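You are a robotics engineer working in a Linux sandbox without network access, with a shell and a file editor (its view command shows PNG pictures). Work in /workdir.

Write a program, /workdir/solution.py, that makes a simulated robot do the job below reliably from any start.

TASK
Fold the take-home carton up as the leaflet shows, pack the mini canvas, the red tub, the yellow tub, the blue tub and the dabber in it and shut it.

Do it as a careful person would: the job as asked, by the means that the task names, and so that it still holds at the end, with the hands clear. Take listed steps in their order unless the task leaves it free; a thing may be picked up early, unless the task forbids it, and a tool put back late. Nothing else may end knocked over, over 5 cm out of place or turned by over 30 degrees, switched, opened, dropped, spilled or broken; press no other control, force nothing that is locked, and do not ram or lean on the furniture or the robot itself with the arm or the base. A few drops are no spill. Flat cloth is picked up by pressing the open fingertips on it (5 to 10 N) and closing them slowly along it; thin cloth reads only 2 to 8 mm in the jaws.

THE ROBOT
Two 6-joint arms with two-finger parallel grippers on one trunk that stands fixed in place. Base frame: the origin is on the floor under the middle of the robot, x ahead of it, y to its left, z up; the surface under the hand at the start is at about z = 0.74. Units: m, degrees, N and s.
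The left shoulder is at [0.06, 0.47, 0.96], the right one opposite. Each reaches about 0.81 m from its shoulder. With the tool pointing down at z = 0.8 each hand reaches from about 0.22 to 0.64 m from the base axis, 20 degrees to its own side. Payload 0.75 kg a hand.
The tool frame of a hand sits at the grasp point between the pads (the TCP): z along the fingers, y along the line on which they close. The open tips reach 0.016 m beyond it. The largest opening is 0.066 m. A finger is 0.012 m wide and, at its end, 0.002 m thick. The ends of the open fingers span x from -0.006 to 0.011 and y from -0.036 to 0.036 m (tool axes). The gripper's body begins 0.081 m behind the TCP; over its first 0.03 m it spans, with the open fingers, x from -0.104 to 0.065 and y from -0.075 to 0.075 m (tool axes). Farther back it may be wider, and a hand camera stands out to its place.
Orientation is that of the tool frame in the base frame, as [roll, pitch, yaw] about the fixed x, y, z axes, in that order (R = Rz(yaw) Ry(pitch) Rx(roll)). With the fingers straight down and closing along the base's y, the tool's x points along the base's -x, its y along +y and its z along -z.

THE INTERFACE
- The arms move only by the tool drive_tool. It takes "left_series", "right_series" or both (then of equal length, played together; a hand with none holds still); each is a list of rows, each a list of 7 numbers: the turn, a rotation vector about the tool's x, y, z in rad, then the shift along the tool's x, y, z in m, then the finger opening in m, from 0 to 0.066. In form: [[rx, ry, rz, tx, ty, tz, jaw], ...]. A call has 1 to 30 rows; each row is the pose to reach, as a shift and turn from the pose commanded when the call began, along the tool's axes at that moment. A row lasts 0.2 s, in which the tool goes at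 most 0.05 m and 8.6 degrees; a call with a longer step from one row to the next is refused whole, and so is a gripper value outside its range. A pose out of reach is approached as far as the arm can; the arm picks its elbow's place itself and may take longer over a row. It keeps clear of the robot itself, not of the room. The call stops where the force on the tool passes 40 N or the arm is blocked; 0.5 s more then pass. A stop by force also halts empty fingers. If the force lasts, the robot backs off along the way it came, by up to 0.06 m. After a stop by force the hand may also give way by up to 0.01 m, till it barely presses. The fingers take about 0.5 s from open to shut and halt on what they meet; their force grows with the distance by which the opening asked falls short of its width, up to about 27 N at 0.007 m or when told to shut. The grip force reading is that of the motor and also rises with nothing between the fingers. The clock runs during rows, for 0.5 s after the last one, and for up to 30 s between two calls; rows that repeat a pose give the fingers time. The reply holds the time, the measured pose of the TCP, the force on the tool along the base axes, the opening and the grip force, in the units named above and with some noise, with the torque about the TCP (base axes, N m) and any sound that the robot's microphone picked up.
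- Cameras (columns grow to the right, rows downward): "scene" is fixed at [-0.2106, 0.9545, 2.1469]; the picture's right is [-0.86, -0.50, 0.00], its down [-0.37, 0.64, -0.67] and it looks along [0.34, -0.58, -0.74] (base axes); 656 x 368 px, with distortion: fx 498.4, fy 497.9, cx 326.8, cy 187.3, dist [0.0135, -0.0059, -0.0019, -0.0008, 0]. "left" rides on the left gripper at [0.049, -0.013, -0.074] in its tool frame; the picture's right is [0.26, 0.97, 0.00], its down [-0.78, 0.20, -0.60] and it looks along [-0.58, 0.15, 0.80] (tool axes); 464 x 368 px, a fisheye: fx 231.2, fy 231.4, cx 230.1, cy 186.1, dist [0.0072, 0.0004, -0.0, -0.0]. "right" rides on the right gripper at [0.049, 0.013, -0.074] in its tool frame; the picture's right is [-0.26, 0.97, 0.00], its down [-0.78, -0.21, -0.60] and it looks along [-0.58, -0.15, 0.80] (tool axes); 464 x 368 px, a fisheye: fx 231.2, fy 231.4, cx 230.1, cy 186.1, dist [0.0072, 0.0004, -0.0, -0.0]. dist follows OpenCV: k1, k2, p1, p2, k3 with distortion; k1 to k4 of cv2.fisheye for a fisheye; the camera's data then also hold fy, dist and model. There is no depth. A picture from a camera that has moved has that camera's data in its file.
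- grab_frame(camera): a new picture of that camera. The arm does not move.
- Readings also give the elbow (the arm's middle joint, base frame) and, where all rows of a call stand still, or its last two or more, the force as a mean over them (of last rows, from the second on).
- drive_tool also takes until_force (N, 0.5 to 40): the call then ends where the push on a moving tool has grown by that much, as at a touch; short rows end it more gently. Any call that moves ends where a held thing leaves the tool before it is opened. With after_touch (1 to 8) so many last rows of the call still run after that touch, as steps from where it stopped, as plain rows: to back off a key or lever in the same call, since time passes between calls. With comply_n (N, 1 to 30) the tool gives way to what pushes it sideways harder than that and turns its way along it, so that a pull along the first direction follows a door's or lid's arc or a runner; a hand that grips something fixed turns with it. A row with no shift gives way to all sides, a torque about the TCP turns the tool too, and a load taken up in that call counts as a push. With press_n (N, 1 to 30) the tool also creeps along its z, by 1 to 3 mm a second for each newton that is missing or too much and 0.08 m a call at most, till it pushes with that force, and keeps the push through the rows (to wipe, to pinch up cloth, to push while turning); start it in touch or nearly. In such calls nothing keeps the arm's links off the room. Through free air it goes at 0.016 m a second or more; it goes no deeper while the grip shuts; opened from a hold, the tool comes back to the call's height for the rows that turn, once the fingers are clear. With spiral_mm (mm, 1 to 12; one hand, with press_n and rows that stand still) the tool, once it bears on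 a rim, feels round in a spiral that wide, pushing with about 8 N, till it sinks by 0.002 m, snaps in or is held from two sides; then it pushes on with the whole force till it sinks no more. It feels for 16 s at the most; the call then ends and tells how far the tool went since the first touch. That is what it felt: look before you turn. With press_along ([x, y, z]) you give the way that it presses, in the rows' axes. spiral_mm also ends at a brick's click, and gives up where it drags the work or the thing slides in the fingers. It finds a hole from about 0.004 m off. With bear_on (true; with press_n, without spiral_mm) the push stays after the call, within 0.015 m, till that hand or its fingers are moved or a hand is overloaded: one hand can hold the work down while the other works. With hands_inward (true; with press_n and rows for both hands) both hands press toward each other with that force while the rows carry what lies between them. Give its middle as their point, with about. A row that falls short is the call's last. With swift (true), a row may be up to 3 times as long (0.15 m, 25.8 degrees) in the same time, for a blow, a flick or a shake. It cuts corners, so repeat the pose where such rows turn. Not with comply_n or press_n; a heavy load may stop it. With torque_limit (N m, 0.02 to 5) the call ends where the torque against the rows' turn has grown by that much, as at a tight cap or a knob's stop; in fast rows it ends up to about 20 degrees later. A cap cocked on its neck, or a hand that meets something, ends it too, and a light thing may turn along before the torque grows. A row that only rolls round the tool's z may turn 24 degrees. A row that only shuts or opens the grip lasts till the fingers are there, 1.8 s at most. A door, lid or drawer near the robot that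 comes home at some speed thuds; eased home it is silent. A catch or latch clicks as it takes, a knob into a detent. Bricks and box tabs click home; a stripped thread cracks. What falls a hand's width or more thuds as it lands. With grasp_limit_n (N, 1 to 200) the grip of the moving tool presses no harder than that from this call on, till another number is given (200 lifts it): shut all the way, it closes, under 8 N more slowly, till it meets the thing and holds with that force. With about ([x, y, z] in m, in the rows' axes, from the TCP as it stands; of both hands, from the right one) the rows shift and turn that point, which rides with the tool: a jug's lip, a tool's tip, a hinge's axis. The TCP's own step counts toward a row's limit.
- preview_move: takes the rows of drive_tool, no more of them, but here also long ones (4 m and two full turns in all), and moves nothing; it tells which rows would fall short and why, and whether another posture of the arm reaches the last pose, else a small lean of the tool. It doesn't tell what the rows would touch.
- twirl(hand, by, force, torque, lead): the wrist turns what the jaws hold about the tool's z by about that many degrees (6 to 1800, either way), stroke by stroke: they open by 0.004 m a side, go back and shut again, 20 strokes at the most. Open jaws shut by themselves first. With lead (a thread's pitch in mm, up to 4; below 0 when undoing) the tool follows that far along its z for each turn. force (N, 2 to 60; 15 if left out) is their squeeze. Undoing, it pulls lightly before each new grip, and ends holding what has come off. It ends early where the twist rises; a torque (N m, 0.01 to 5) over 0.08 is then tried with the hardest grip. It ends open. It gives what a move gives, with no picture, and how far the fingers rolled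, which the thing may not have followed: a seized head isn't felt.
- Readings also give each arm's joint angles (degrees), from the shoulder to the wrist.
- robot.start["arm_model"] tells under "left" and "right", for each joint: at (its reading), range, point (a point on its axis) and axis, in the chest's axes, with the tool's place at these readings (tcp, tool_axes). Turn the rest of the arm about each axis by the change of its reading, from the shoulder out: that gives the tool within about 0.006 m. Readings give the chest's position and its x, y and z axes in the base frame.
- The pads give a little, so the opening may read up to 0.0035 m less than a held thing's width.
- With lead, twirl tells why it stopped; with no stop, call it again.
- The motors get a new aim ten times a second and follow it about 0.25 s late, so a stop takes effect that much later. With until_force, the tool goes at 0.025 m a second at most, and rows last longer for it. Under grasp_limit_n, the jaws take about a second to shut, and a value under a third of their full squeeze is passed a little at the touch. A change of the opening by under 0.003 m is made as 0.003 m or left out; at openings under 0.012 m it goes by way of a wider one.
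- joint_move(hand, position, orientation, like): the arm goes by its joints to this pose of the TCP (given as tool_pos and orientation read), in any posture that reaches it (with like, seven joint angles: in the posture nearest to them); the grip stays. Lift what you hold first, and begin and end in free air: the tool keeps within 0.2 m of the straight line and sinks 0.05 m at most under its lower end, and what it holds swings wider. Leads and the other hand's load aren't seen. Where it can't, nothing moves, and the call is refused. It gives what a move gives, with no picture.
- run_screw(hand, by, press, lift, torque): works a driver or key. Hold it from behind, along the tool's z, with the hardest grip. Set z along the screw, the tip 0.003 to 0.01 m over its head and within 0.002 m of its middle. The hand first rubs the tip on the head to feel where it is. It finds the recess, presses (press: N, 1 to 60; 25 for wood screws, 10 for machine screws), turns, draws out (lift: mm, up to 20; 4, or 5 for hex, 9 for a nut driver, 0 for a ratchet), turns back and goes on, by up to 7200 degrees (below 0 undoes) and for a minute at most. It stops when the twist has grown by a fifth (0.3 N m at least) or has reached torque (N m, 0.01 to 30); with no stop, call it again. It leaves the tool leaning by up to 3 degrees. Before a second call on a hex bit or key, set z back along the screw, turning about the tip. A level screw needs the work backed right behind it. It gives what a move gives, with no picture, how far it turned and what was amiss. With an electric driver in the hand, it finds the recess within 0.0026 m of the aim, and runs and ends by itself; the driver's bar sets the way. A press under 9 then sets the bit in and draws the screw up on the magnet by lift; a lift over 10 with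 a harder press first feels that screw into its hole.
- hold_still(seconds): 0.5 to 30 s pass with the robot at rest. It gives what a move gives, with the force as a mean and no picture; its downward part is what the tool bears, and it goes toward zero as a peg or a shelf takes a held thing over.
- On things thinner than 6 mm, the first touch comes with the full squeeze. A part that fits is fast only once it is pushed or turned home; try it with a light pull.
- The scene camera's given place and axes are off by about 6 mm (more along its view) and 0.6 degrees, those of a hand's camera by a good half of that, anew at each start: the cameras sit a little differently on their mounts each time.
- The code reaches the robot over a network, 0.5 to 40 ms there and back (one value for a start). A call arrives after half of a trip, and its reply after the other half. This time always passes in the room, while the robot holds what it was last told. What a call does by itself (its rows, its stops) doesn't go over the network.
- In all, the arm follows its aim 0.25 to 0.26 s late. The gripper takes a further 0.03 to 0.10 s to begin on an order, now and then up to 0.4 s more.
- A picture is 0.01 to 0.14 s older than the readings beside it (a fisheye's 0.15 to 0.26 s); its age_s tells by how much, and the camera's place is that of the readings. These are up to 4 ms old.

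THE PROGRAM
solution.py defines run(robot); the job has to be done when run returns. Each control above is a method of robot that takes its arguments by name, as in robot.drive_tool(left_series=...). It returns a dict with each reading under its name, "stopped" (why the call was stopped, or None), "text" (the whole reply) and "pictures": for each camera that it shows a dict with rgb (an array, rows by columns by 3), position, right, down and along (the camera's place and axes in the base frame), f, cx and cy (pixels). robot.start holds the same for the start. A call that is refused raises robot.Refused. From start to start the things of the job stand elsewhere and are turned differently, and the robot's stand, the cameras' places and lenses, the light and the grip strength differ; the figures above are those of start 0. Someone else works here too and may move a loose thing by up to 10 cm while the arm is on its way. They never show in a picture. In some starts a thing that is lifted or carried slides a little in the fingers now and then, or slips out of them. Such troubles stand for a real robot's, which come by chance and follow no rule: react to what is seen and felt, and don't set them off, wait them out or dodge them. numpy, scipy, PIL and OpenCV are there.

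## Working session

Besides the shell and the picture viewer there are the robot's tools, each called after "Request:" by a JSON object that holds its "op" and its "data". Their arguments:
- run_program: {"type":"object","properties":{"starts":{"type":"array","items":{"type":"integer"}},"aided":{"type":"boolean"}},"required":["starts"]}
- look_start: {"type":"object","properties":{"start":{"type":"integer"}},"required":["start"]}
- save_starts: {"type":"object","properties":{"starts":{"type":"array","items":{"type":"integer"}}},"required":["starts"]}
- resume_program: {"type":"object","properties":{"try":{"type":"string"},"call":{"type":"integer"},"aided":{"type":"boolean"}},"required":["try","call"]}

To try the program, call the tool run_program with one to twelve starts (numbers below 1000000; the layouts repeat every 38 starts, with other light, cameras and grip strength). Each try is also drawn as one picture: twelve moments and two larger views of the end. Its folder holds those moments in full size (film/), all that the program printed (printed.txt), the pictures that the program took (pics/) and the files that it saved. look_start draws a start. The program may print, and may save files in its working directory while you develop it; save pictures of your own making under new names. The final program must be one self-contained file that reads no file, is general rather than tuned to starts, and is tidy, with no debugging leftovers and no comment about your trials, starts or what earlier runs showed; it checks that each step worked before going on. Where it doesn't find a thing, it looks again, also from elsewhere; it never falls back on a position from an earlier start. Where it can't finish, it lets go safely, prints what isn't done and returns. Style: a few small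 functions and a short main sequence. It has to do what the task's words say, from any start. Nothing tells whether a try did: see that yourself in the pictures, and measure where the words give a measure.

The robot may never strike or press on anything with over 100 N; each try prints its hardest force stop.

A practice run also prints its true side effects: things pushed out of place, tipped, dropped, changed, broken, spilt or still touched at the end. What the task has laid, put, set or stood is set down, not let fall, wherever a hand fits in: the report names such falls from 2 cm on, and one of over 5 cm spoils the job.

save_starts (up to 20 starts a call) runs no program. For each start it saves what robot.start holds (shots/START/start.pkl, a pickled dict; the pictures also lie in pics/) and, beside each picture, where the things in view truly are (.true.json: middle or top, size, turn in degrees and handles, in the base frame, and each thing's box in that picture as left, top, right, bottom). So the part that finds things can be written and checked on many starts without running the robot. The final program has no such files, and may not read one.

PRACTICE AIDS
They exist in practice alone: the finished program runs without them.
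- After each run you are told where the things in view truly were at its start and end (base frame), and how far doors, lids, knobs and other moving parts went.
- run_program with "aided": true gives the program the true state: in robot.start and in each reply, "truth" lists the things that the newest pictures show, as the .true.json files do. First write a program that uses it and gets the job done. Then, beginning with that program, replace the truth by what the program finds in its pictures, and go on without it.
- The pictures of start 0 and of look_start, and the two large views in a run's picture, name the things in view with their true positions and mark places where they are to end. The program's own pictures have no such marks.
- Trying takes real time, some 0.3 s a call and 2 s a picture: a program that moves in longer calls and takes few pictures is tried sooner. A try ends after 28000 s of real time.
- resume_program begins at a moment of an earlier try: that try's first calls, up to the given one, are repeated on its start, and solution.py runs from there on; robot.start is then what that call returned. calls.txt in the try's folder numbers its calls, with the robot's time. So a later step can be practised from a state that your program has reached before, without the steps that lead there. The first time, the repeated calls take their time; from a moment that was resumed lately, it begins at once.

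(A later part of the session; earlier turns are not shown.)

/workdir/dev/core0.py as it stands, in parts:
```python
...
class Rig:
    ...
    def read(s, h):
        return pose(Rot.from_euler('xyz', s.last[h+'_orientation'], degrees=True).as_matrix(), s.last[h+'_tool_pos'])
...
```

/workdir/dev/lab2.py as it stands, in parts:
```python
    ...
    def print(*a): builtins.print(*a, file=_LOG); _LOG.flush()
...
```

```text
truly, at the start (base frame, m): take-home carton middle [0.343, -0.119, 0.741], turned -11.0 degrees; mini canvas middle [0.458, -0.4, 0.754], turned -7.0 degrees; take-home carton inside top [0.343, -0.118, 0.743], turned -11.0 degrees; red tub middle [0.307, 0.428, 0.756], turned -127.0 degrees; yellow tub middle [0.364, 0.385, 0.756], turned -87.0 degrees; blue tub middle [0.422, 0.341, 0.756], turned -47.0 degrees; dabber middle [0.439, -0.513, 0.754], turned 83.0 degrees; take-home carton left lid wing middle [0.285, 0.136, 0.741], turned to 0.0 degrees (shut 90.0, open 0.0); take-home carton lid middle [0.388, 0.113, 0.741], turned to 0.0 degrees (shut 90.0, open 0.0); take-home carton lid flap middle [0.409, 0.222, 0.741], turned to 0.0 degrees (shut 90.0, open 0.0); take-home carton left back ear middle [0.253, 0.021, 0.741], turned to 0.0 degrees (shut 90.0, open 0.0); take-home carton left side middle [0.229, -0.097, 0.741], turned to 0.0 degrees (shut 90.0, open 0.0); take-home carton back wall middle [0.366, -0.001, 0.741], turned to -0.0 degrees (shut 90.0, open 0.0); take-home carton right lid wing middle [0.493, 0.096, 0.741], turned to 0.0 degrees (shut 90.0, open 0.0); take-home carton left front ear middle [0.206, -0.217, 0.741], turned to -0.0 degrees (shut 90.0, open 0.0); take-home carton front wall middle [0.32, -0.238, 0.741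], turned to -0.0 degrees (shut 90.0, open 0.0)
truly, at the end (base frame, m): take-home carton middle [0.382, -0.089, 0.741], turned 0.0 degrees; take-home carton inside top [0.382, -0.088, 0.743], turned 0.0 degrees; tub board middle [0.376, 0.388, 0.749], turned -126.0 degrees; take-home carton wall top middle [0.381, -0.183, 0.79], turned to 81.5 degrees (shut 90.0, open 0.0); take-home carton left front ear middle [0.319, -0.182, 0.766], turned to 89.6 degrees (shut 90.0, open 0.0); take-home carton front wall middle [0.381, -0.186, 0.766], turned to 89.5 degrees (shut 90.0, open 0.0); take-home carton inner wall middle [0.381, -0.179, 0.767], turned to 97.5 degrees (shut 90.0, open 0.0); canvas board middle [0.451, -0.459, 0.749], turned -7.0 degrees; take-home carton lid middle [0.382, -0.082, 0.786], turned to 94.5 degrees (shut 90.0, open 0.0); take-home carton left side middle [0.29, -0.089, 0.766], turned to 89.6 degrees (shut 90.0, open 0.0); take-home carton left lid wing middle [0.296, -0.084, 0.767], turned to 94.6 degrees (shut 90.0, open 0.0); take-home carton right side middle [0.473, -0.09, 0.766], turned to 89.6 degrees (shut 90.0, open 0.0); take-home carton left back ear middle [0.317, 0.004, 0.766], turned to 89.7 degrees (shut 90.0, open 0.0); take-home carton back wall middle [0.382, 0.008, 0.766], turned to 87.5 degrees (shut 90.0, open 0.0)
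truly, parts that move: take-home carton left lid wing turns from 90 (shut) to 0 (open) degrees: 0 at the start, 0 to 172 on the way, 94.6 at the end; take-home carton lid turns from 90 (shut) to 0 (open) degrees: 0 at the start, -1.6 to 94.5 on the way, 94.5 at the end; take-home carton lid flap turns from 90 (shut) to 0 (open) degrees: 0 at the start, 0 to 120.6 on the way, 85.2 at the end; take-home carton left back ear turns from 90 (shut) to 0 (open) degrees: 0 at the start, -13.8 to 172 on the way, 89.7 at the end; take-home carton left side turns from 90 (shut) to 0 (open) degrees: 0 at the start, 0 to 141.1 on the way, 89.6 at the end; take-home carton back wall turns from 90 (shut) to 0 (open) degrees: -0 at the start, -1.2 to 90.8 on the way, 87.5 at the end; take-home carton right lid wing turns from 90 (shut) to 0 (open) degrees: 0 at the start, 0 to 172 on the way, 95.8 at the end; take-home carton left front ear turns from 90 (shut) to 0 (open) degrees: -0 at the start, -13.8 to 136.7 on the way, 89.6 at the end

start 36: the program ran to its end; ended at 916 s after 688 calls; force stops 0; side effects: none; picture: runs/090_start36/film.png
truly, at the start (base frame, m): take-home carton middle [0.398, -0.07, 0.741], turned 2.0 degrees; mini canvas middle [0.392, -0.342, 0.754], turned 30.0 degrees; take-home carton inside top [0.398, -0.068, 0.743], turned 2.0 degrees; red tub middle [0.451, 0.371, 0.756], turned -42.0 degrees; yellow tub middle [0.499, 0.425, 0.756], turned -2.0 degrees; blue tub middle [0.547, 0.478, 0.756], turned 38.0 degrees; dabber middle [0.445, -0.445, 0.754], turned 120.0 degrees; take-home carton lid flap middle [0.388, 0.277, 0.741], turned to 0.0 degrees (shut 90.0, open 0.0); take-home carton lid middle [0.391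, 0.166, 0.741], turned to 0.0 degrees (shut 90.0, open 0.0); take-home carton right lid wing middle [0.497, 0.173, 0.741], turned to 0.0 degrees (shut 90.0, open 0.0); take-home carton left lid wing middle [0.285, 0.166, 0.741], turned to 0.0 degrees (shut 90.0, open 0.0); take-home carton left side middle [0.283, -0.073, 0.741], turned to 0.0 degrees (shut 90.0, open 0.0); tub board middle [0.498, 0.436, 0.749], turned -42.0 degrees; take-home carton back wall middle [0.395, 0.051, 0.741], turned to -0.0 degrees (shut 90.0, open 0.0); take-home carton left front ear middle [0.287, -0.196, 0.741], turned to -0.0 degrees (shut 90.0, open 0.0); take-home carton left back ear middle [0.279, 0.047, 0.741], turned to 0.0 degrees (shut 90.0, open 0.0)
truly, at the end (base frame, m): take-home carton middle [0.369, -0.092, 0.741], turned 1.0 degrees; take-home carton inside top [0.369, -0.091, 0.743], turned 1.0 degrees; take-home carton wall top middle [0.37, -0.186, 0.79], turned to 82.7 degrees (shut 90.0, open 0.0); canvas board middle [0.421, -0.392, 0.749], turned 30.0 degrees; take-home carton front wall middle [0.37, -0.189, 0.766], turned to 89.4 degrees (shut 90.0, open 0.0); take-home carton inner wall middle [0.37, -0.182, 0.767], turned to 96.3 degrees (shut 90.0, open 0.0); take-home carton lid flap middle [0.37, -0.178, 0.763], turned to 85.2 degrees (shut 90.0, open 0.0); tub board middle [0.5, 0.441, 0.749], turned -41.0 degrees; take-home carton lid middle [0.369, -0.085, 0.786], turned to 94.5 degrees (shut 90.0, open 0.0); take-home carton left side middle [0.277, -0.093, 0.766], turned to 89.6 degrees (shut 90.0, open 0.0); take-home carton left lid wing middle [0.283, -0.089, 0.767], turned to 94.1 degrees (shut 90.0, open 0.0); take-home carton right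 side middle [0.461, -0.091, 0.766], turned to 89.6 degrees (shut 90.0, open 0.0); take-home carton back wall middle [0.368, 0.005, 0.766], turned to 87.5 degrees (shut 90.0, open 0.0); take-home carton left back ear middle [0.303, 0.0, 0.766], turned to 89.7 degrees (shut 90.0, open 0.0)
truly, parts that move: take-home carton lid flap turns from 90 (shut) to 0 (open) degrees: 0 at the start, 0 to 119.1 on the way, 85.2 at the end; take-home carton lid turns from 90 (shut) to 0 (open) degrees: 0 at the start, -1.7 to 94.5 on the way, 94.5 at the end; take-home carton right lid wing turns from 90 (shut) to 0 (open) degrees: 0 at the start, 0 to 172 on the way, 95.5 at the end; take-home carton left lid wing turns from 90 (shut) to 0 (open) degrees: 0 at the start, 0 to 172 on the way, 94.1 at the end; take-home carton left side turns from 90 (shut) to 0 (open) degrees: 0 at the start, 0 to 140.6 on the way, 89.6 at the end; take-home carton back wall turns from 90 (shut) to 0 (open) degrees: -0 at the start, -0.3 to 91.3 on the way, 87.5 at the end; take-home carton left front ear turns from 90 (shut) to 0 (open) degrees: -0 at the start, -12.8 to 136.2 on the way, 89.6 at the end; take-home carton left back ear turns from 90 (shut) to 0 (open) degrees: 0 at the start, -12.7 to 172 on the way, 89.7 at the end

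start 37: the program ran to its end; ended at 874 s after 670 calls; force stops 0; side effects: none; picture: runs/090_start37/film.png
truly, at the start (base frame, m): take-home carton middle [0.449, 0.006, 0.741], turned 19.0 degrees; mini canvas middle [0.518, -0.337, 0.754], turned -92.0 degrees; take-home carton inside top [0.449, 0.007, 0.743], turned 19.0 degrees; red tub middle [0.595, 0.453, 0.756], turned 94.0 degrees; yellow tub middle [0.523, 0.448, 0.756], turned 134.0 degrees; blue tub middle [0.451, 0.443, 0.756], turned 174.0 degrees; dabber middle [0.403, -0.329, 0.754], turned -2.0 degrees; take-home carton left front ear middle [0.381, -0.148, 0.741], turned to -0.0 degrees (shut 90.0, open 0.0); take-home carton left side middle [0.34, -0.033, 0.741], turned to 0.0 degrees (shut 90.0, open 0.0); take-home carton front wall middle [0.49, -0.108, 0.741], turned to -0.0 degrees (shut 90.0, open 0.0); take-home carton wall top middle [0.499, -0.134, 0.741], turned to -0.0 degrees (shut 90.0, open 0.0); take-home carton inner wall middle [0.508, -0.159, 0.741], turned to 0.0 degrees (shut 90.0, open 0.0); take-home carton lid flap middle [0.334, 0.333, 0.741], turned to 0.0 degrees (shut 90.0, open 0.0); take-home carton right lid wing middle [0.47, 0.267, 0.741], turned to 0.0 degrees (shut 90.0, open 0.0); tub board middle [0.516, 0.44, 0.749], turned 94.0 degrees; take-home carton left back ear middle [0.301, 0.081, 0.741], turned to 0.0 degrees (shut 90.0, open 0.0)
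truly, at the end (base frame, m): take-home carton middle [0.383, -0.097, 0.741], turned 2.0 degrees; take-home carton inside top [0.383, -0.095, 0.743], turned 2.0 degrees; take-home carton wall top middle [0.386, -0.19, 0.79], turned to 81.8 degrees (shut 90.0, open 0.0); take-home carton front wall middle [0.386, -0.194, 0.766], turned to 89.5 degrees (shut 90.0, open 0.0); take-home carton inner wall middle [0.386, -0.186, 0.767], turned to 97.3 degrees (shut 90.0, open 0.0); canvas board middle [0.458, -0.335, 0.749], turned -92.0 degrees; tub board middle [0.516, 0.439, 0.749], turned 94.0 degrees; take-home carton lid middle [0.383, -0.091, 0.786], turned to 93.6 degrees (shut 90.0, open 0.0); take-home carton left side middle [0.292, -0.1, 0.766], turned to 89.5 degrees (shut 90.0, open 0.0); take-home carton left lid wing middle [0.298, -0.096, 0.767], turned to 94.5 degrees (shut 90.0, open 0.0); take-home carton right side middle [0.475, -0.094, 0.766], turned to 89.5 degrees (shut 90.0, open 0.0); take-home carton left back ear middle [0.316, -0.006, 0.766], turned to 90.9 degrees (shut 90.0, open 0.0); take-home carton back wall middle [0.38, 0.0, 0.766], turned to 88.5 degrees (shut 90.0, open 0.0)
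truly, parts that move: take-home carton left front ear turns from 90 (shut) to 0 (open) degrees: -0 at the start, -12.4 to 137.6 on the way, 89.6 at the end; take-home carton left side turns from 90 (shut) to 0 (open) degrees: 0 at the start, 0 to 140.5 on the way, 89.5 at the end; take-home carton front wall turns from 90 (shut) to 0 (open) degrees: -0 at the start, -0 to 93.1 on the way, 89.5 at the end; take-home carton wall top turns from 90 (shut) to 0 (open) degrees: -0 at the start, -0 to 105.5 on the way, 81.8 at the end; take-home carton inner wall turns from 90 (shut) to 0 (open) degrees: 0 at the start, 0 to 108 on the way, 97.3 at the end; take-home carton lid flap turns from 90 (shut) to 0 (open) degrees: 0 at the start, 0 to 122.3 on the way, 86.4 at the end; take-home carton right lid wing turns from 90 (shut) to 0 (open) degrees: 0 at the start, 0 to 172 on the way, 95.5 at the end; take-home carton left back ear turns from 90 (shut) to 0 (open) degrees: 0 at the start, -12.4 to 172 on the way, 90.9 at the end

start 321: the program ran to its end; ended at 986 s after 756 calls; force stops 1, the hardest at 40 N; side effects: none; picture: runs/090_start321/film.png
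truly, at the start (base frame, m): take-home carton middle [0.426, -0.073, 0.741], turned -15.0 degrees; mini canvas middle [0.581, -0.421, 0.754], turned -121.0 degrees; take-home carton inside top [0.426, -0.072, 0.743], turned -15.0 degrees; red tub middle [0.502, 0.498, 0.756], turned 132.0 degrees; yellow tub middle [0.448, 0.45, 0.756], turned 172.0 degrees; blue tub middle [0.395, 0.402, 0.756], turned -148.0 degrees; take-home carton lid flap middle [0.515, 0.262, 0.741], turned to 0.0 degrees (shut 90.0, open 0.0); tub board middle [0.448, 0.439, 0.749], turned 132.0 degrees; take-home carton left side middle [0.314, -0.044, 0.741], turned to 0.0 degrees (shut 90.0, open 0.0); take-home carton left lid wing middle [0.385, 0.185, 0.741], turned to 0.0 degrees (shut 90.0, open 0.0); take-home carton lid middle [0.487, 0.155, 0.741], turned to 0.0 degrees (shut 90.0, open 0.0); take-home carton left front ear middle [0.283, -0.162, 0.741], turned to -0.0 degrees (shut 90.0, open 0.0); take-home carton left back ear middle [0.345, 0.073, 0.741], turned to 0.0 degrees (shut 90.0, open 0.0); take-home carton front wall middle [0.395, -0.19, 0.741], turned to -0.0 degrees (shut 90.0, open 0.0); take-home carton wall top middle [0.388, -0.216, 0.741], turned to -0.0 degrees (shut 90.0, open 0.0); take-home carton right lid wing middle [0.59, 0.131, 0.741], turned to 0.0 degrees (shut 90.0, open 0.0)
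truly, at the end (base frame, m): take-home carton middle [0.381, -0.099, 0.741], turned 1.0 degrees; take-home carton inside top [0.381, -0.097, 0.743], turned 1.0 degrees; take-home carton wall top middle [0.383, -0.192, 0.79], turned to 83.1 degrees (shut 90.0, open 0.0); take-home carton front wall middle [0.383, -0.196, 0.766], turned to 89.4 degrees (shut 90.0, open 0.0); take-home carton inner wall middle [0.383, -0.188, 0.767], turned to 95.9 degrees (shut 90.0, open 0.0); tub board middle [0.448, 0.439, 0.749], turned 132.0 degrees; take-home carton lid middle [0.381, -0.093, 0.786], turned to 92.9 degrees (shut 90.0, open 0.0); take-home carton left side middle [0.289, -0.101, 0.766], turned to 89.5 degrees (shut 90.0, open 0.0); canvas board middle [0.529, -0.392, 0.749], turned -120.0 degrees; take-home carton left lid wing middle [0.295, -0.098, 0.767], turned to 94.2 degrees (shut 90.0, open 0.0); take-home carton right side middle [0.473, -0.096, 0.766], turned to 89.5 degrees (shut 90.0, open 0.0); take-home carton left back ear middle [0.314, -0.008, 0.766], turned to 91.8 degrees (shut 90.0, open 0.0); take-home carton back wall middle [0.378, -0.002, 0.766], turned to 89.1 degrees (shut 90.0, open 0.0)
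truly, parts that move: take-home carton lid flap turns from 90 (shut) to 0 (open) degrees: 0 at the start, 0 to 120.9 on the way, 87.1 at the end; take-home carton left side turns from 90 (shut) to 0 (open) degrees: 0 at the start, 0 to 142.7 on the way, 89.5 at the end; take-home carton left lid wing turns from 90 (shut) to 0 (open) degrees: 0 at the start, 0 to 172 on the way, 94.2 at the end; take-home carton lid turns from 90 (shut) to 0 (open) degrees: 0 at the start, -1.9 to 92.9 on the way, 92.9 at the end; take-home carton left front ear turns from 90 (shut) to 0 (open) degrees: -0 at the start, -18 to 137.3 on the way, 89.6 at the end; take-home carton left back ear turns from 90 (shut) to 0 (open) degrees: 0 at the start, -18 to 172 on the way, 91.8 at the end; take-home carton front wall turns from 90 (shut) to 0 (open) degrees: -0 at the start, -0 to 95 on the way, 89.4 at the end; take-home carton wall top turns from 90 (shut) to 0 (open) degrees: -0 at the start, -0.3 to 101.8 on the way, 83.1 at the end

start 327: the program ran to its end; ended at 1063 s after 736 calls; force stops 1, the hardest at 40 N; side effects: none; picture: runs/090_start327/film.png
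truly, at the start (base frame, m): take-home carton middle [0.453, -0.007, 0.741], turned -7.0 degrees; mini canvas middle [0.618, -0.324, 0.754], turned -107.0 degrees; take-home carton inside top [0.453, -0.006, 0.743], turned -7.0 degrees; red tub middle [0.546, 0.577, 0.756], turned 175.0 degrees; yellow tub middle [0.54, 0.505, 0.756], turned -145.0 degrees; blue tub middle [0.534, 0.434, 0.756], turned -105.0 degrees; dabber middle [0.51, -0.286, 0.754], turned -17.0 degrees; take-home carton lid flap middle [0.494, 0.337, 0.741], turned to 0.0 degrees (shut 90.0, open 0.0); take-home carton left lid wing middle [0.376, 0.243, 0.741], turned to 0.0 degrees (shut 90.0, open 0.0); take-home carton lid middle [0.481, 0.227, 0.741], turned to 0.0 degrees (shut 90.0, open 0.0); tub board middle [0.547, 0.497, 0.749], turned 175.0 degrees; take-home carton left front ear middle [0.324, -0.115, 0.741], turned to -0.0 degrees (shut 90.0, open 0.0); take-home carton left side middle [0.338, 0.006, 0.741], turned to 0.0 degrees (shut 90.0, open 0.0); take-home carton right lid wing middle [0.587, 0.218, 0.741], turned to 0.0 degrees (shut 90.0, open 0.0); take-home carton front wall middle [0.439, -0.127, 0.741], turned to -0.0 degrees (shut 90.0, open 0.0); take-home carton wall top middle [0.435, -0.154, 0.741], turned to -0.0 degrees (shut 90.0, open 0.0)
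truly, at the end (base frame, m): take-home carton middle [0.385, -0.119, 0.741], turned 3.0 degrees; take-home carton inside top [0.385, -0.117, 0.743], turned 3.0 degrees; take-home carton wall top middle [0.39, -0.212, 0.79], turned to 80.8 degrees (shut 90.0, open 0.0); take-home carton front wall middle [0.391, -0.215, 0.766], turned to 89.5 degrees (shut 90.0, open 0.0); take-home carton inner wall middle [0.39, -0.208, 0.767], turned to 98.2 degrees (shut 90.0, open 0.0); take-home carton lid flap middle [0.39, -0.204, 0.763], turned to 85.2 degrees (shut 90.0, open 0.0); take-home carton left side middle [0.293, -0.124, 0.766], turned to 89.6 degrees (shut 90.0, open 0.0); take-home carton lid middle [0.384, -0.112, 0.786], turned to 94.5 degrees (shut 90.0, open 0.0); take-home carton left lid wing middle [0.299, -0.119, 0.767], turned to 94.4 degrees (shut 90.0, open 0.0); canvas board middle [0.563, -0.312, 0.749], turned -106.0 degrees; take-home carton right side middle [0.476, -0.113, 0.766], turned to 89.6 degrees (shut 90.0, open 0.0); tub board middle [0.547, 0.497, 0.749], turned 175.0 degrees; take-home carton left back ear middle [0.315, -0.029, 0.766], turned to 89.5 degrees (shut 90.0, open 0.0); take-home carton back wall middle [0.379, -0.021, 0.766], turned to 87.5 degrees (shut 90.0, open 0.0)
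truly, parts that move: take-home carton lid flap turns from 90 (shut) to 0 (open) degrees: 0 at the start, 0 to 125.6 on the way, 85.2 at the end; take-home carton left lid wing turns from 90 (shut) to 0 (open) degrees: 0 at the start, -0.3 to 172 on the way, 94.4 at the end; take-home carton lid turns from 90 (shut) to 0 (open) degrees: 0 at the start, -1.3 to 94.6 on the way, 94.5 at the end; take-home carton left front ear turns from 90 (shut) to 0 (open) degrees: -0 at the start, -10.6 to 140.2 on the way, 89.6 at the end; take-home carton left side turns from 90 (shut) to 0 (open) degrees: 0 at the start, -0.5 to 139.6 on the way, 89.6 at the end; take-home carton right lid wing turns from 90 (shut) to 0 (open) degrees: 0 at the start, 0 to 172 on the way, 95.5 at the end; take-home carton front wall turns from 90 (shut) to 0 (open) degrees: -0 at the start, -0 to 91.8 on the way, 89.5 at the end; take-home carton wall top turns from 90 (shut) to 0 (open) degrees: -0 at the start, -0 to 100.4 on the way, 80.8 at the end

start 331: the program ran to its end; ended at 1064 s after 809 calls; force stops 0; side effects: none; picture: runs/090_start331/film.png
truly, at the start (base frame, m): take-home carton middle [0.366, -0.195, 0.741], turned -4.0 degrees; mini canvas middle [0.503, -0.476, 0.754], turned -76.0 degrees; take-home carton inside top [0.367, -0.193, 0.743], turned -4.0 degrees; red tub middle [0.413, 0.407, 0.756], turned -148.0 degrees; yellow tub middle [0.451, 0.346, 0.756], turned -108.0 degrees; blue tub middle [0.49, 0.285, 0.756], turned -68.0 degrees; dabber middle [0.39, -0.5, 0.754], turned 14.0 degrees; take-home carton right side middle [0.482, -0.203, 0.741], turned to 0.0 degrees (shut 90.0, open 0.0); take-home carton front wall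 middle [0.358, -0.315, 0.741], turned to -0.0 degrees (shut 90.0, open 0.0); take-home carton left side middle [0.251, -0.187, 0.741], turned to 0.0 degrees (shut 90.0, open 0.0); take-home carton back wall middle [0.375, -0.074, 0.741], turned to -0.0 degrees (shut 90.0, open 0.0); take-home carton wall top middle [0.356, -0.343, 0.741], turned to -0.0 degrees (shut 90.0, open 0.0); take-home carton lid flap middle [0.391, 0.152, 0.741], turned to 0.0 degrees (shut 90.0, open 0.0); take-home carton left lid wing middle [0.278, 0.052, 0.741], turned to 0.0 degrees (shut 90.0, open 0.0); take-home carton right front ear middle [0.473, -0.325, 0.741], turned to -0.0 degrees (shut 90.0, open 0.0); take-home carton right back ear middle [0.49, -0.083, 0.741], turned to 0.0 degrees (shut 90.0, open 0.0)
truly, at the end (base frame, m): take-home carton middle [0.367, -0.117, 0.741], turned 1.0 degrees; take-home carton inside top [0.367, -0.116, 0.743], turned 1.0 degrees; take-home carton wall top middle [0.369, -0.211, 0.79], turned to 81.0 degrees (shut 90.0, open 0.0); take-home carton front wall middle [0.369, -0.214, 0.766], turned to 89.5 degrees (shut 90.0, open 0.0); take-home carton inner wall middle [0.369, -0.207, 0.767], turned to 98.1 degrees (shut 90.0, open 0.0); take-home carton lid flap middle [0.369, -0.202, 0.763], turned to 85.2 degrees (shut 90.0, open 0.0); tub board middle [0.462, 0.343, 0.749], turned -148.0 degrees; take-home carton lid middle [0.367, -0.11, 0.786], turned to 94.5 degrees (shut 90.0, open 0.0); take-home carton left side middle [0.275, -0.119, 0.766], turned to 89.6 degrees (shut 90.0, open 0.0); take-home carton left lid wing middle [0.281, -0.114, 0.767], turned to 94.7 degrees (shut 90.0, open 0.0); canvas board middle [0.445,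 -0.491, 0.749], turned -76.0 degrees; take-home carton right side middle [0.459, -0.115, 0.766], turned to 89.6 degrees (shut 90.0, open 0.0); take-home carton left back ear middle [0.3, -0.025, 0.766], turned to 89.6 degrees (shut 90.0, open 0.0); take-home carton back wall middle [0.365, -0.02, 0.766], turned to 87.5 degrees (shut 90.0, open 0.0); carton leaflet middle [0.719, -0.149, 0.873], turned -97.0 degrees
truly, parts that move: take-home carton right side turns from 90 (shut) to 0 (open) degrees: 0 at the start, 0 to 141.5 on the way, 89.6 at the end; take-home carton front wall turns from 90 (shut) to 0 (open) degrees: -0 at the start, -0 to 91.7 on the way, 89.5 at the end; take-home carton left side turns from 90 (shut) to 0 (open) degrees: 0 at the start, 0 to 140.9 on the way, 89.6 at the end; take-home carton back wall turns from 90 (shut) to 0 (open) degrees: -0 at the start, -0.1 to 91.8 on the way, 87.5 at the end; take-home carton wall top turns from 90 (shut) to 0 (open) degrees: -0 at the start, -1.4 to 99 on the way, 81 at the end; take-home carton lid flap turns from 90 (shut) to 0 (open) degrees: 0 at the start, 0 to 123.1 on the way, 85.2 at the end; take-home carton left lid wing turns from 90 (shut) to 0 (open) degrees: 0 at the start, -0.1 to 172 on the way, 94.7 at the end; take-home carton right front ear turns from 90 (shut) to 0 (open) degrees: -0 at the start, -14.5 to 136.6 on the way, 89.6 at the end

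start 333: the program ran to its end; ended at 924 s after 688 calls; force stops 0; side effects: none; picture: runs/090_start333/film.png
truly, at the start (base frame, m): take-home carton middle [0.459, -0.059, 0.741], turned 15.0 degrees; mini canvas middle [0.522, -0.391, 0.754], turned -103.0 degrees; take-home carton inside top [0.459, -0.057, 0.743], turned 15.0 degrees; red tub middle [0.554, 0.377, 0.756], turned 70.0 degrees; yellow tub middle [0.487, 0.402, 0.756], turned 110.0 degrees; blue tub middle [0.419, 0.426, 0.756], turned 150.0 degrees; dabber middle [0.411, -0.361, 0.754], turned -13.0 degrees; take-home carton lid flap middle [0.371, 0.277, 0.741], turned to 0.0 degrees (shut 90.0, open 0.0); take-home carton lid middle [0.399, 0.169, 0.741], turned to 0.0 degrees (shut 90.0, open 0.0); take-home carton left lid wing middle [0.296, 0.146, 0.741], turned to 0.0 degrees (shut 90.0, open 0.0); take-home carton left side middle [0.348, -0.089, 0.741], turned to 0.0 degrees (shut 90.0, open 0.0); take-home carton right lid wing middle [0.501, 0.199, 0.741], turned to 0.0 degrees (shut 90.0, open 0.0); take-home carton left back ear middle [0.317, 0.028, 0.741], turned to 0.0 degrees (shut 90.0, open 0.0); take-home carton back wall middle [0.429, 0.058, 0.741], turned to -0.0 degrees (shut 90.0, open 0.0); tub board middle [0.476, 0.397, 0.749], turned 70.0 degrees; take-home carton left front ear middle [0.379, -0.207, 0.741], turned to -0.0 degrees (shut 90.0, open 0.0)
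truly, at the end (base frame, m): take-home carton middle [0.379, -0.091, 0.741], turned 1.0 degrees; take-home carton inside top [0.379, -0.09, 0.743], turned 1.0 degrees; take-home carton wall top middle [0.381, -0.185, 0.79], turned to 81.9 degrees (shut 90.0, open 0.0); take-home carton left front ear middle [0.318, -0.186, 0.766], turned to 89.6 degrees (shut 90.0, open 0.0); take-home carton front wall middle [0.381, -0.188, 0.766], turned to 89.5 degrees (shut 90.0, open 0.0); take-home carton inner wall middle [0.381, -0.181, 0.767], turned to 97.2 degrees (shut 90.0, open 0.0); canvas board middle [0.462, -0.378, 0.749], turned -103.0 degrees; tub board middle [0.476, 0.397, 0.749], turned 70.0 degrees; take-home carton lid middle [0.379, -0.084, 0.786], turned to 94.5 degrees (shut 90.0, open 0.0); take-home carton left side middle [0.288, -0.093, 0.766], turned to 89.6 degrees (shut 90.0, open 0.0); take-home carton left lid wing middle [0.294, -0.088, 0.767], turned to 94.1 degrees (shut 90.0, open 0.0); take-home carton right side middle [0.471, -0.09, 0.766], turned to 89.6 degrees (shut 90.0, open 0.0); take-home carton back wall middle [0.378, 0.006, 0.766], turned to 87.5 degrees (shut 90.0, open 0.0); take-home carton left back ear middle [0.313, 0.001, 0.766], turned to 89.5 degrees (shut 90.0, open 0.0)
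truly, parts that move: take-home carton lid flap turns from 90 (shut) to 0 (open) degrees: 0 at the start, 0 to 119.9 on the way, 85.2 at the end; take-home carton lid turns from 90 (shut) to 0 (open) degrees: 0 at the start, -1.2 to 94.5 on the way, 94.5 at the end; take-home carton left lid wing turns from 90 (shut) to 0 (open) degrees: 0 at the start, 0 to 172 on the way, 94.1 at the end; take-home carton left side turns from 90 (shut) to 0 (open) degrees: 0 at the start, 0 to 140.3 on the way, 89.6 at the end; take-home carton right lid wing turns from 90 (shut) to 0 (open) degrees: 0 at the start, 0 to 172 on the way, 95.5 at the end; take-home carton left back ear turns from 90 (shut) to 0 (open) degrees: 0 at the start, -12.1 to 172 on the way, 89.5 at the end; take-home carton back wall turns from 90 (shut) to 0 (open) degrees: -0 at the start, -1 to 91 on the way, 87.5 at the end; take-home carton left front ear turns from 90 (shut) to 0 (open) degrees: -0 at the start, -12.1 to 136.3 on the way, 89.6 at the end

start 343: the program ran to its end; ended at 963 s after 721 calls; force stops 1, the hardest at 40 N; side effects: none; picture: runs/090_start343/film.png
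truly, at the start (base frame, m): take-home carton middle [0.439, -0.062, 0.741], turned 16.0 degrees; mini canvas middle [0.466, -0.38, 0.754], turned 76.0 degrees; take-home carton inside top [0.439, -0.06, 0.743], turned 16.0 degrees; red tub middle [0.318, 0.373, 0.756], turned -61.0 degrees; yellow tub middle [0.381, 0.409, 0.756], turned -21.0 degrees; blue tub middle [0.443, 0.444, 0.756], turned 19.0 degrees; dabber middle [0.576, -0.412, 0.754], turned 166.0 degrees; take-home carton left side middle [0.328, -0.093, 0.741], turned to 0.0 degrees (shut 90.0, open 0.0); take-home carton left back ear middle [0.296, 0.023, 0.741], turned to 0.0 degrees (shut 90.0, open 0.0); take-home carton left front ear middle [0.361, -0.211, 0.741], turned to -0.0 degrees (shut 90.0, open 0.0); take-home carton back wall middle [0.407, 0.055, 0.741], turned to -0.0 degrees (shut 90.0, open 0.0); take-home carton left lid wing middle [0.273, 0.141, 0.741], turned to 0.0 degrees (shut 90.0, open 0.0); take-home carton front wall middle [0.472, -0.178, 0.741], turned to -0.0 degrees (shut 90.0, open 0.0); take-home carton wall top middle [0.479, -0.204, 0.741], turned to -0.0 degrees (shut 90.0, open 0.0); take-home carton inner wall middle [0.486, -0.23, 0.741], turned to 0.0 degrees (shut 90.0, open 0.0); take-home carton lid middle [0.376, 0.166, 0.741], turned to 0.0 degrees (shut 90.0, open 0.0)
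truly, at the end (base frame, m): take-home carton middle [0.381, -0.084, 0.741], turned 2.0 degrees; take-home carton inside top [0.381, -0.082, 0.743], turned 2.0 degrees; take-home carton wall top middle [0.384, -0.177, 0.79], turned to 81.3 degrees (shut 90.0, open 0.0); tub board middle [0.384, 0.42, 0.749], turned -61.0 degrees; take-home carton left front ear middle [0.321, -0.179, 0.766], turned to 89.6 degrees (shut 90.0, open 0.0); take-home carton front wall middle [0.384, -0.18, 0.766], turned to 89.5 degrees (shut 90.0, open 0.0); take-home carton inner wall middle [0.384, -0.173, 0.767], turned to 97.7 degrees (shut 90.0, open 0.0); canvas board middle [0.524, -0.394, 0.749], turned 76.0 degrees; take-home carton lid middle [0.381, -0.077, 0.786], turned to 94.5 degrees (shut 90.0, open 0.0); take-home carton left side middle [0.289, -0.086, 0.766], turned to 89.6 degrees (shut 90.0, open 0.0); take-home carton left lid wing middle [0.295, -0.082, 0.767], turned to 94.8 degrees (shut 90.0, open 0.0); take-home carton right side middle [0.473, -0.081, 0.766], turned to 89.6 degrees (shut 90.0, open 0.0); take-home carton back wall middle [0.378, 0.014, 0.766], turned to 87.5 degrees (shut 90.0, open 0.0); take-home carton left back ear middle [0.314, 0.008, 0.766], turned to 89.6 degrees (shut 90.0, open 0.0)
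truly, parts that move: take-home carton left side turns from 90 (shut) to 0 (open) degrees: 0 at the start, 0 to 141.7 on the way, 89.6 at the end; take-home carton left back ear turns from 90 (shut) to 0 (open) degrees: 0 at the start, -14.9 to 172 on the way, 89.6 at the end; take-home carton left front ear turns from 90 (shut) to 0 (open) degrees: -0 at the start, -14.9 to 135.3 on the way, 89.6 at the end; take-home carton back wall turns from 90 (shut) to 0 (open) degrees: -0 at the start, -0.2 to 91.8 on the way, 87.5 at the end; take-home carton left lid wing turns from 90 (shut) to 0 (open) degrees: 0 at the start, 0 to 172 on the way, 94.8 at the end; take-home carton front wall turns from 90 (shut) to 0 (open) degrees: -0 at the start, -0 to 94 on the way, 89.5 at the end; take-home carton wall top turns from 90 (shut) to 0 (open) degrees: -0 at the start, -0.6 to 105 on the way, 81.3 at the end; take-home carton inner wall turns from 90 (shut) to 0 (open) degrees: 0 at the start, -1.5 to 108.7 on the way, 97.7 at the end

start 349: the program ran to its end; ended at 1024 s after 754 calls; force stops 0; side effects: none; picture: runs/090_start349/film.png
truly, at the start (base frame, m): take-home carton middle [0.465, -0.055, 0.741], turned 29.0 degrees; mini canvas middle [0.42, -0.318, 0.754], turned 60.0 degrees; take-home carton inside top [0.464, -0.053, 0.743], turned 29.0 degrees; red tub middle [0.566, 0.543, 0.756], turned 127.0 degrees; yellow tub middle [0.508, 0.499, 0.756], turned 167.0 degrees; blue tub middle [0.451, 0.455, 0.756], turned -153.0 degrees; dabber middle [0.518, -0.379, 0.754], turned 150.0 degrees; take-home carton left back ear middle [0.305, -0.007, 0.741], turned to 0.0 degrees (shut 90.0, open 0.0); take-home carton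 lid flap middle [0.295, 0.248, 0.741], turned to 0.0 degrees (shut 90.0, open 0.0); take-home carton left side middle [0.364, -0.111, 0.741], turned to 0.0 degrees (shut 90.0, open 0.0); take-home carton lid middle [0.349, 0.151, 0.741], turned to -0.0 degrees (shut 90.0, open 0.0); take-home carton right lid wing middle [0.44, 0.206, 0.741], turned to 0.0 degrees (shut 90.0, open 0.0); take-home carton left lid wing middle [0.255, 0.102, 0.741], turned to 0.0 degrees (shut 90.0, open 0.0); take-home carton back wall middle [0.406, 0.05, 0.741], turned to -0.0 degrees (shut 90.0, open 0.0); take-home carton left front ear middle [0.424, -0.218, 0.741], turned to -0.0 degrees (shut 90.0, open 0.0); take-home carton right back ear middle [0.507, 0.106, 0.741], turned to 0.0 degrees (shut 90.0, open 0.0)
truly, at the end (base frame, m): take-home carton middle [0.373, -0.095, 0.741], turned 2.0 degrees; take-home carton inside top [0.373, -0.093, 0.743], turned 2.0 degrees; take-home carton wall top middle [0.376, -0.189, 0.79], turned to 84.1 degrees (shut 90.0, open 0.0); take-home carton front wall middle [0.377, -0.192, 0.766], turned to 89.4 degrees (shut 90.0, open 0.0); take-home carton inner wall middle [0.376, -0.185, 0.767], turned to 95.0 degrees (shut 90.0, open 0.0); canvas board middle [0.468, -0.351, 0.749], turned 63.0 degrees; take-home carton lid middle [0.373, -0.088, 0.786], turned to 94.5 degrees (shut 90.0, open 0.0); take-home carton left side middle [0.282, -0.098, 0.766], turned to 89.9 degrees (shut 90.0, open 0.0); take-home carton left lid wing middle [0.288, -0.094, 0.767], turned to 94.4 degrees (shut 90.0, open 0.0); tub board middle [0.507, 0.488, 0.749], turned 127.0 degrees; take-home carton right side middle [0.465, -0.092, 0.766], turned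 to 89.6 degrees (shut 90.0, open 0.0); take-home carton left back ear middle [0.306, -0.004, 0.765], turned to 89.4 degrees (shut 90.0, open 0.0); take-home carton back wall middle [0.37, 0.002, 0.766], turned to 87.5 degrees (shut 90.0, open 0.0)
truly, parts that move: take-home carton left back ear turns from 90 (shut) to 0 (open) degrees: 0 at the start, -24 to 172 on the way, 89.4 at the end; take-home carton lid flap turns from 90 (shut) to 0 (open) degrees: 0 at the start, 0 to 119.8 on the way, 85.2 at the end; take-home carton left side turns from 90 (shut) to 0 (open) degrees: 0 at the start, 0 to 144.9 on the way, 89.9 at the end; take-home carton lid turns from 90 (shut) to 0 (open) degrees: -0 at the start, -1.7 to 94.5 on the way, 94.5 at the end; take-home carton right lid wing turns from 90 (shut) to 0 (open) degrees: 0 at the start, 0 to 172 on the way, 95.5 at the end; take-home carton left lid wing turns from 90 (shut) to 0 (open) degrees: 0 at the start, 0 to 172 on the way, 94.4 at the end; take-home carton back wall turns from 90 (shut) to 0 (open) degrees: -0 at the start, -0.8 to 91.5 on the way, 87.5 at the end; take-home carton left front ear turns from 90 (shut) to 0 (open) degrees: -0 at the start, -24 to 139 on the way, 89.6 at the end
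```

```bash
cd /workdir; cmp solution.py old/final_090.py && echo same; for d in runs/090_*; do echo "$d printed=$(wc -c < $d/printed.txt)"; done; cat scratch/inside.py; python3 scratch/inside.py 090; ls runs/090_start32 | head -20; head -5 runs/090_start32/calls.txt | cut -c1-250
```

```text
same
runs/090_start32 printed=0
runs/090_start321 printed=0
runs/090_start327 printed=0
runs/090_start33 printed=0
runs/090_start331 printed=0
runs/090_start333 printed=0
runs/090_start34 printed=0
runs/090_start343 printed=0
runs/090_start349 printed=0
runs/090_start35 printed=0
runs/090_start36 printed=0
runs/090_start37 printed=0
"""Montage: for each run the last lone picture (after the last thing was set down) and the next one of the other hand, and the scene at the end."""
import sys,glob,os,json,cv2,numpy as np
tiles=[]
for d in sorted(glob.glob(f'/workdir/runs/{sys.argv[1]}_*'),key=lambda d:int(d.split('start')[1])):
    ps=sorted((int(os.path.basename(p).split('_')[0]),p) for p in glob.glob(d+'/pics/*.png') if 'scene' not in p)
    ns={n for n,_ in ps}
    lone=[i for i,(n,p) in enumerate(ps) if n-1 not in ns and n+1 not in ns][-1]
    row=[]
    for i in (lone,lone+1):
        p=ps[i][1]; im=cv2.imread(p); c=json.load(open(p[:-3]+'json'))
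        v=np.array([0.39,-0.09,0.75])-c['position']; x,y,z=[v@c[k] for k in('right','down','along')]
        th=np.arctan2(np.hypot(x,y),z); u=c['cx']+c['f']*th*x/np.hypot(x,y); w=c['cy']+c['f']*th*y/np.hypot(x,y)
        s=min(184,int(c['f']*0.17/np.linalg.norm(v))); u=int(np.clip(u,s,464-s)); w=int(np.clip(w,s,368-s))
        t=cv2.resize(im[w-s:w+s,u-s:u+s],(260,260),interpolation=cv2.INTER_AREA); row.append(t)
    t=np.hstack(row); cv2.putText(t,d.split('_')[-1],(4,16),0,0.55,(0,255,255),2); tiles.append(t)
while len(tiles)%3: tiles.append(np.zeros_like(tiles[0]))
cv2.imwrite('/workdir/scratch/a.png',np.vstack([np.hstack(tiles[i:i+3]) for i in range(0,len(tiles),3)]))
calls.txt
film
film.png
pics
printed.txt
solution.py
1 1.0 s drive_tool
2 1.3 s grab_frame
3 1.3 s grab_frame
4 2.5 s drive_tool
5 2.8 s grab_frame
```

View /workdir/scratch/a.png

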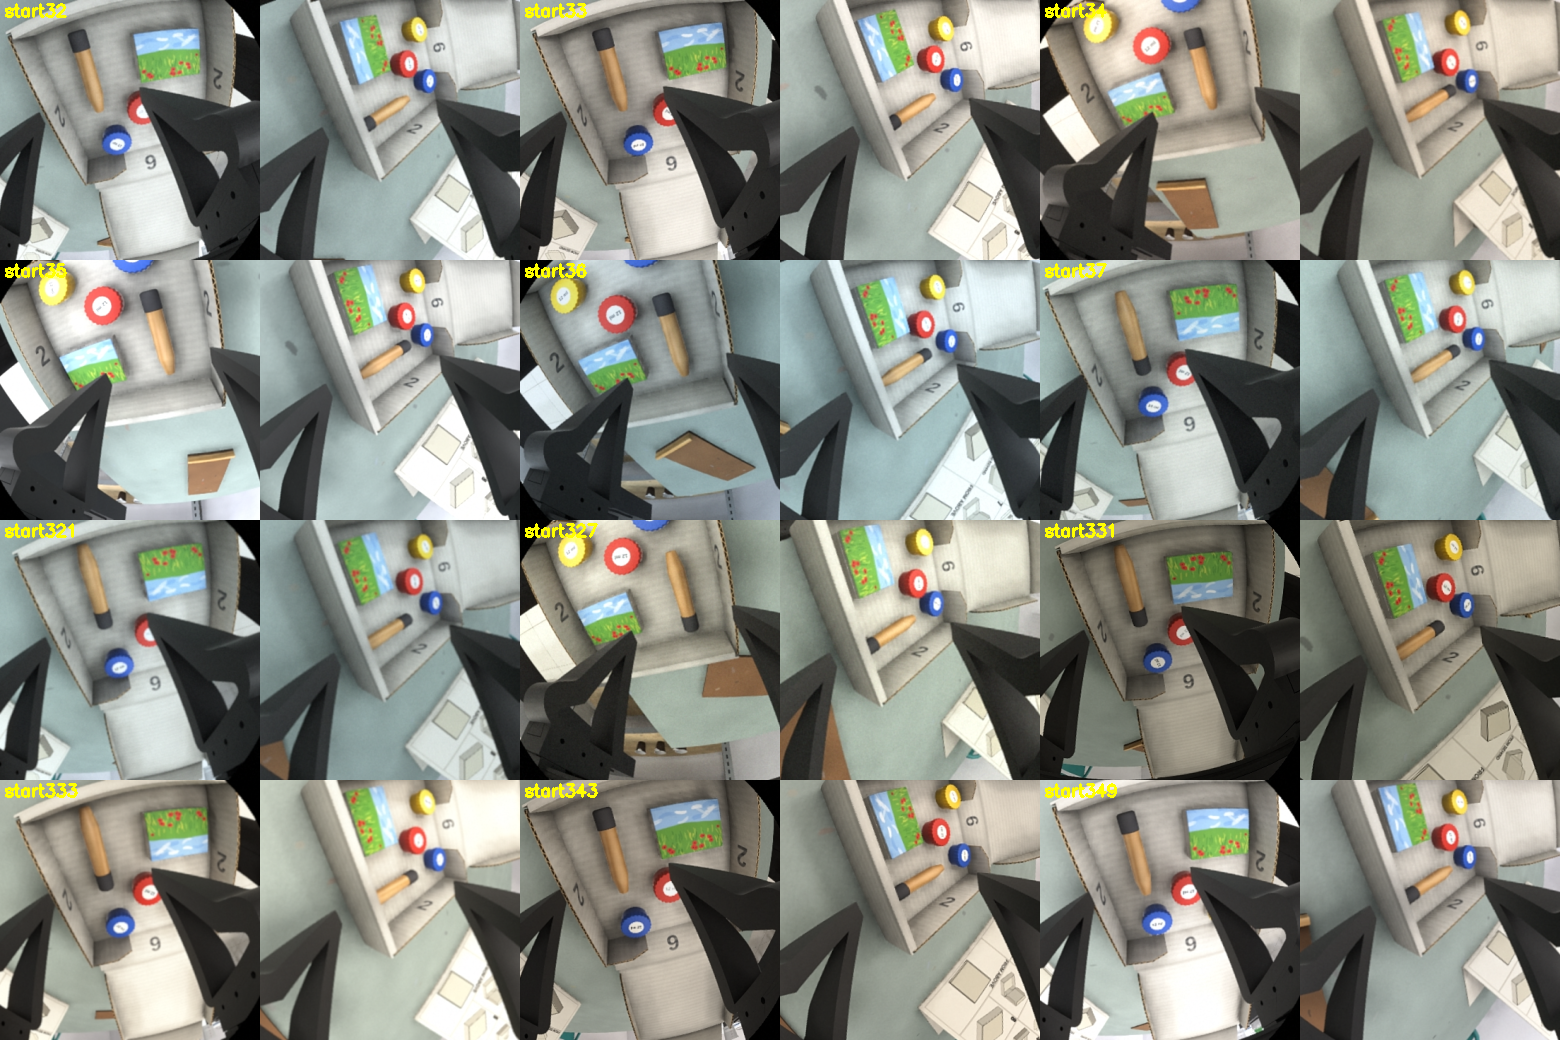

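```bash
cd /workdir; cmp solution.py old/final_090.py && echo same; wc solution.py; python -c "import ast;ast.parse(open('solution.py').read());print('parses')"; grep -nE "open\(|truth|pickle|imwrite|imread|np\.load|np\.save|print\(" solution.py; ls runs | tail -15; ls runs/090_start32 | head -20
```

```text
same
  1955  14230 106487 solution.py
parses
1954:        print(f'Stopped: {why}. Not done:', ', '.join(dict.fromkeys(to_do)))
087_start293
088_start293
089_start293
090_start32
090_start321
090_start327
090_start33
090_start331
090_start333
090_start34
090_start343
090_start349
090_start35
090_start36
090_start37
calls.txt
film
film.png
pics
printed.txt
solution.py
```

```bash
cd /workdir; for s in 32 321 327 343; do echo "== $s"; grep -niE "stop|force" runs/090_start$s/calls.txt | cut -c1-260 | head -12; wc -l runs/090_start$s/calls.txt; done; head -5 runs/090_start32/calls.txt | cut -c1-300
```

```text
== 32
691 runs/090_start32/calls.txt
== 321
756 runs/090_start321/calls.txt
== 327
736 runs/090_start327/calls.txt
== 343
721 runs/090_start343/calls.txt
1 1.0 s drive_tool
2 1.3 s grab_frame
3 1.3 s grab_frame
4 2.5 s drive_tool
5 2.8 s grab_frame
```

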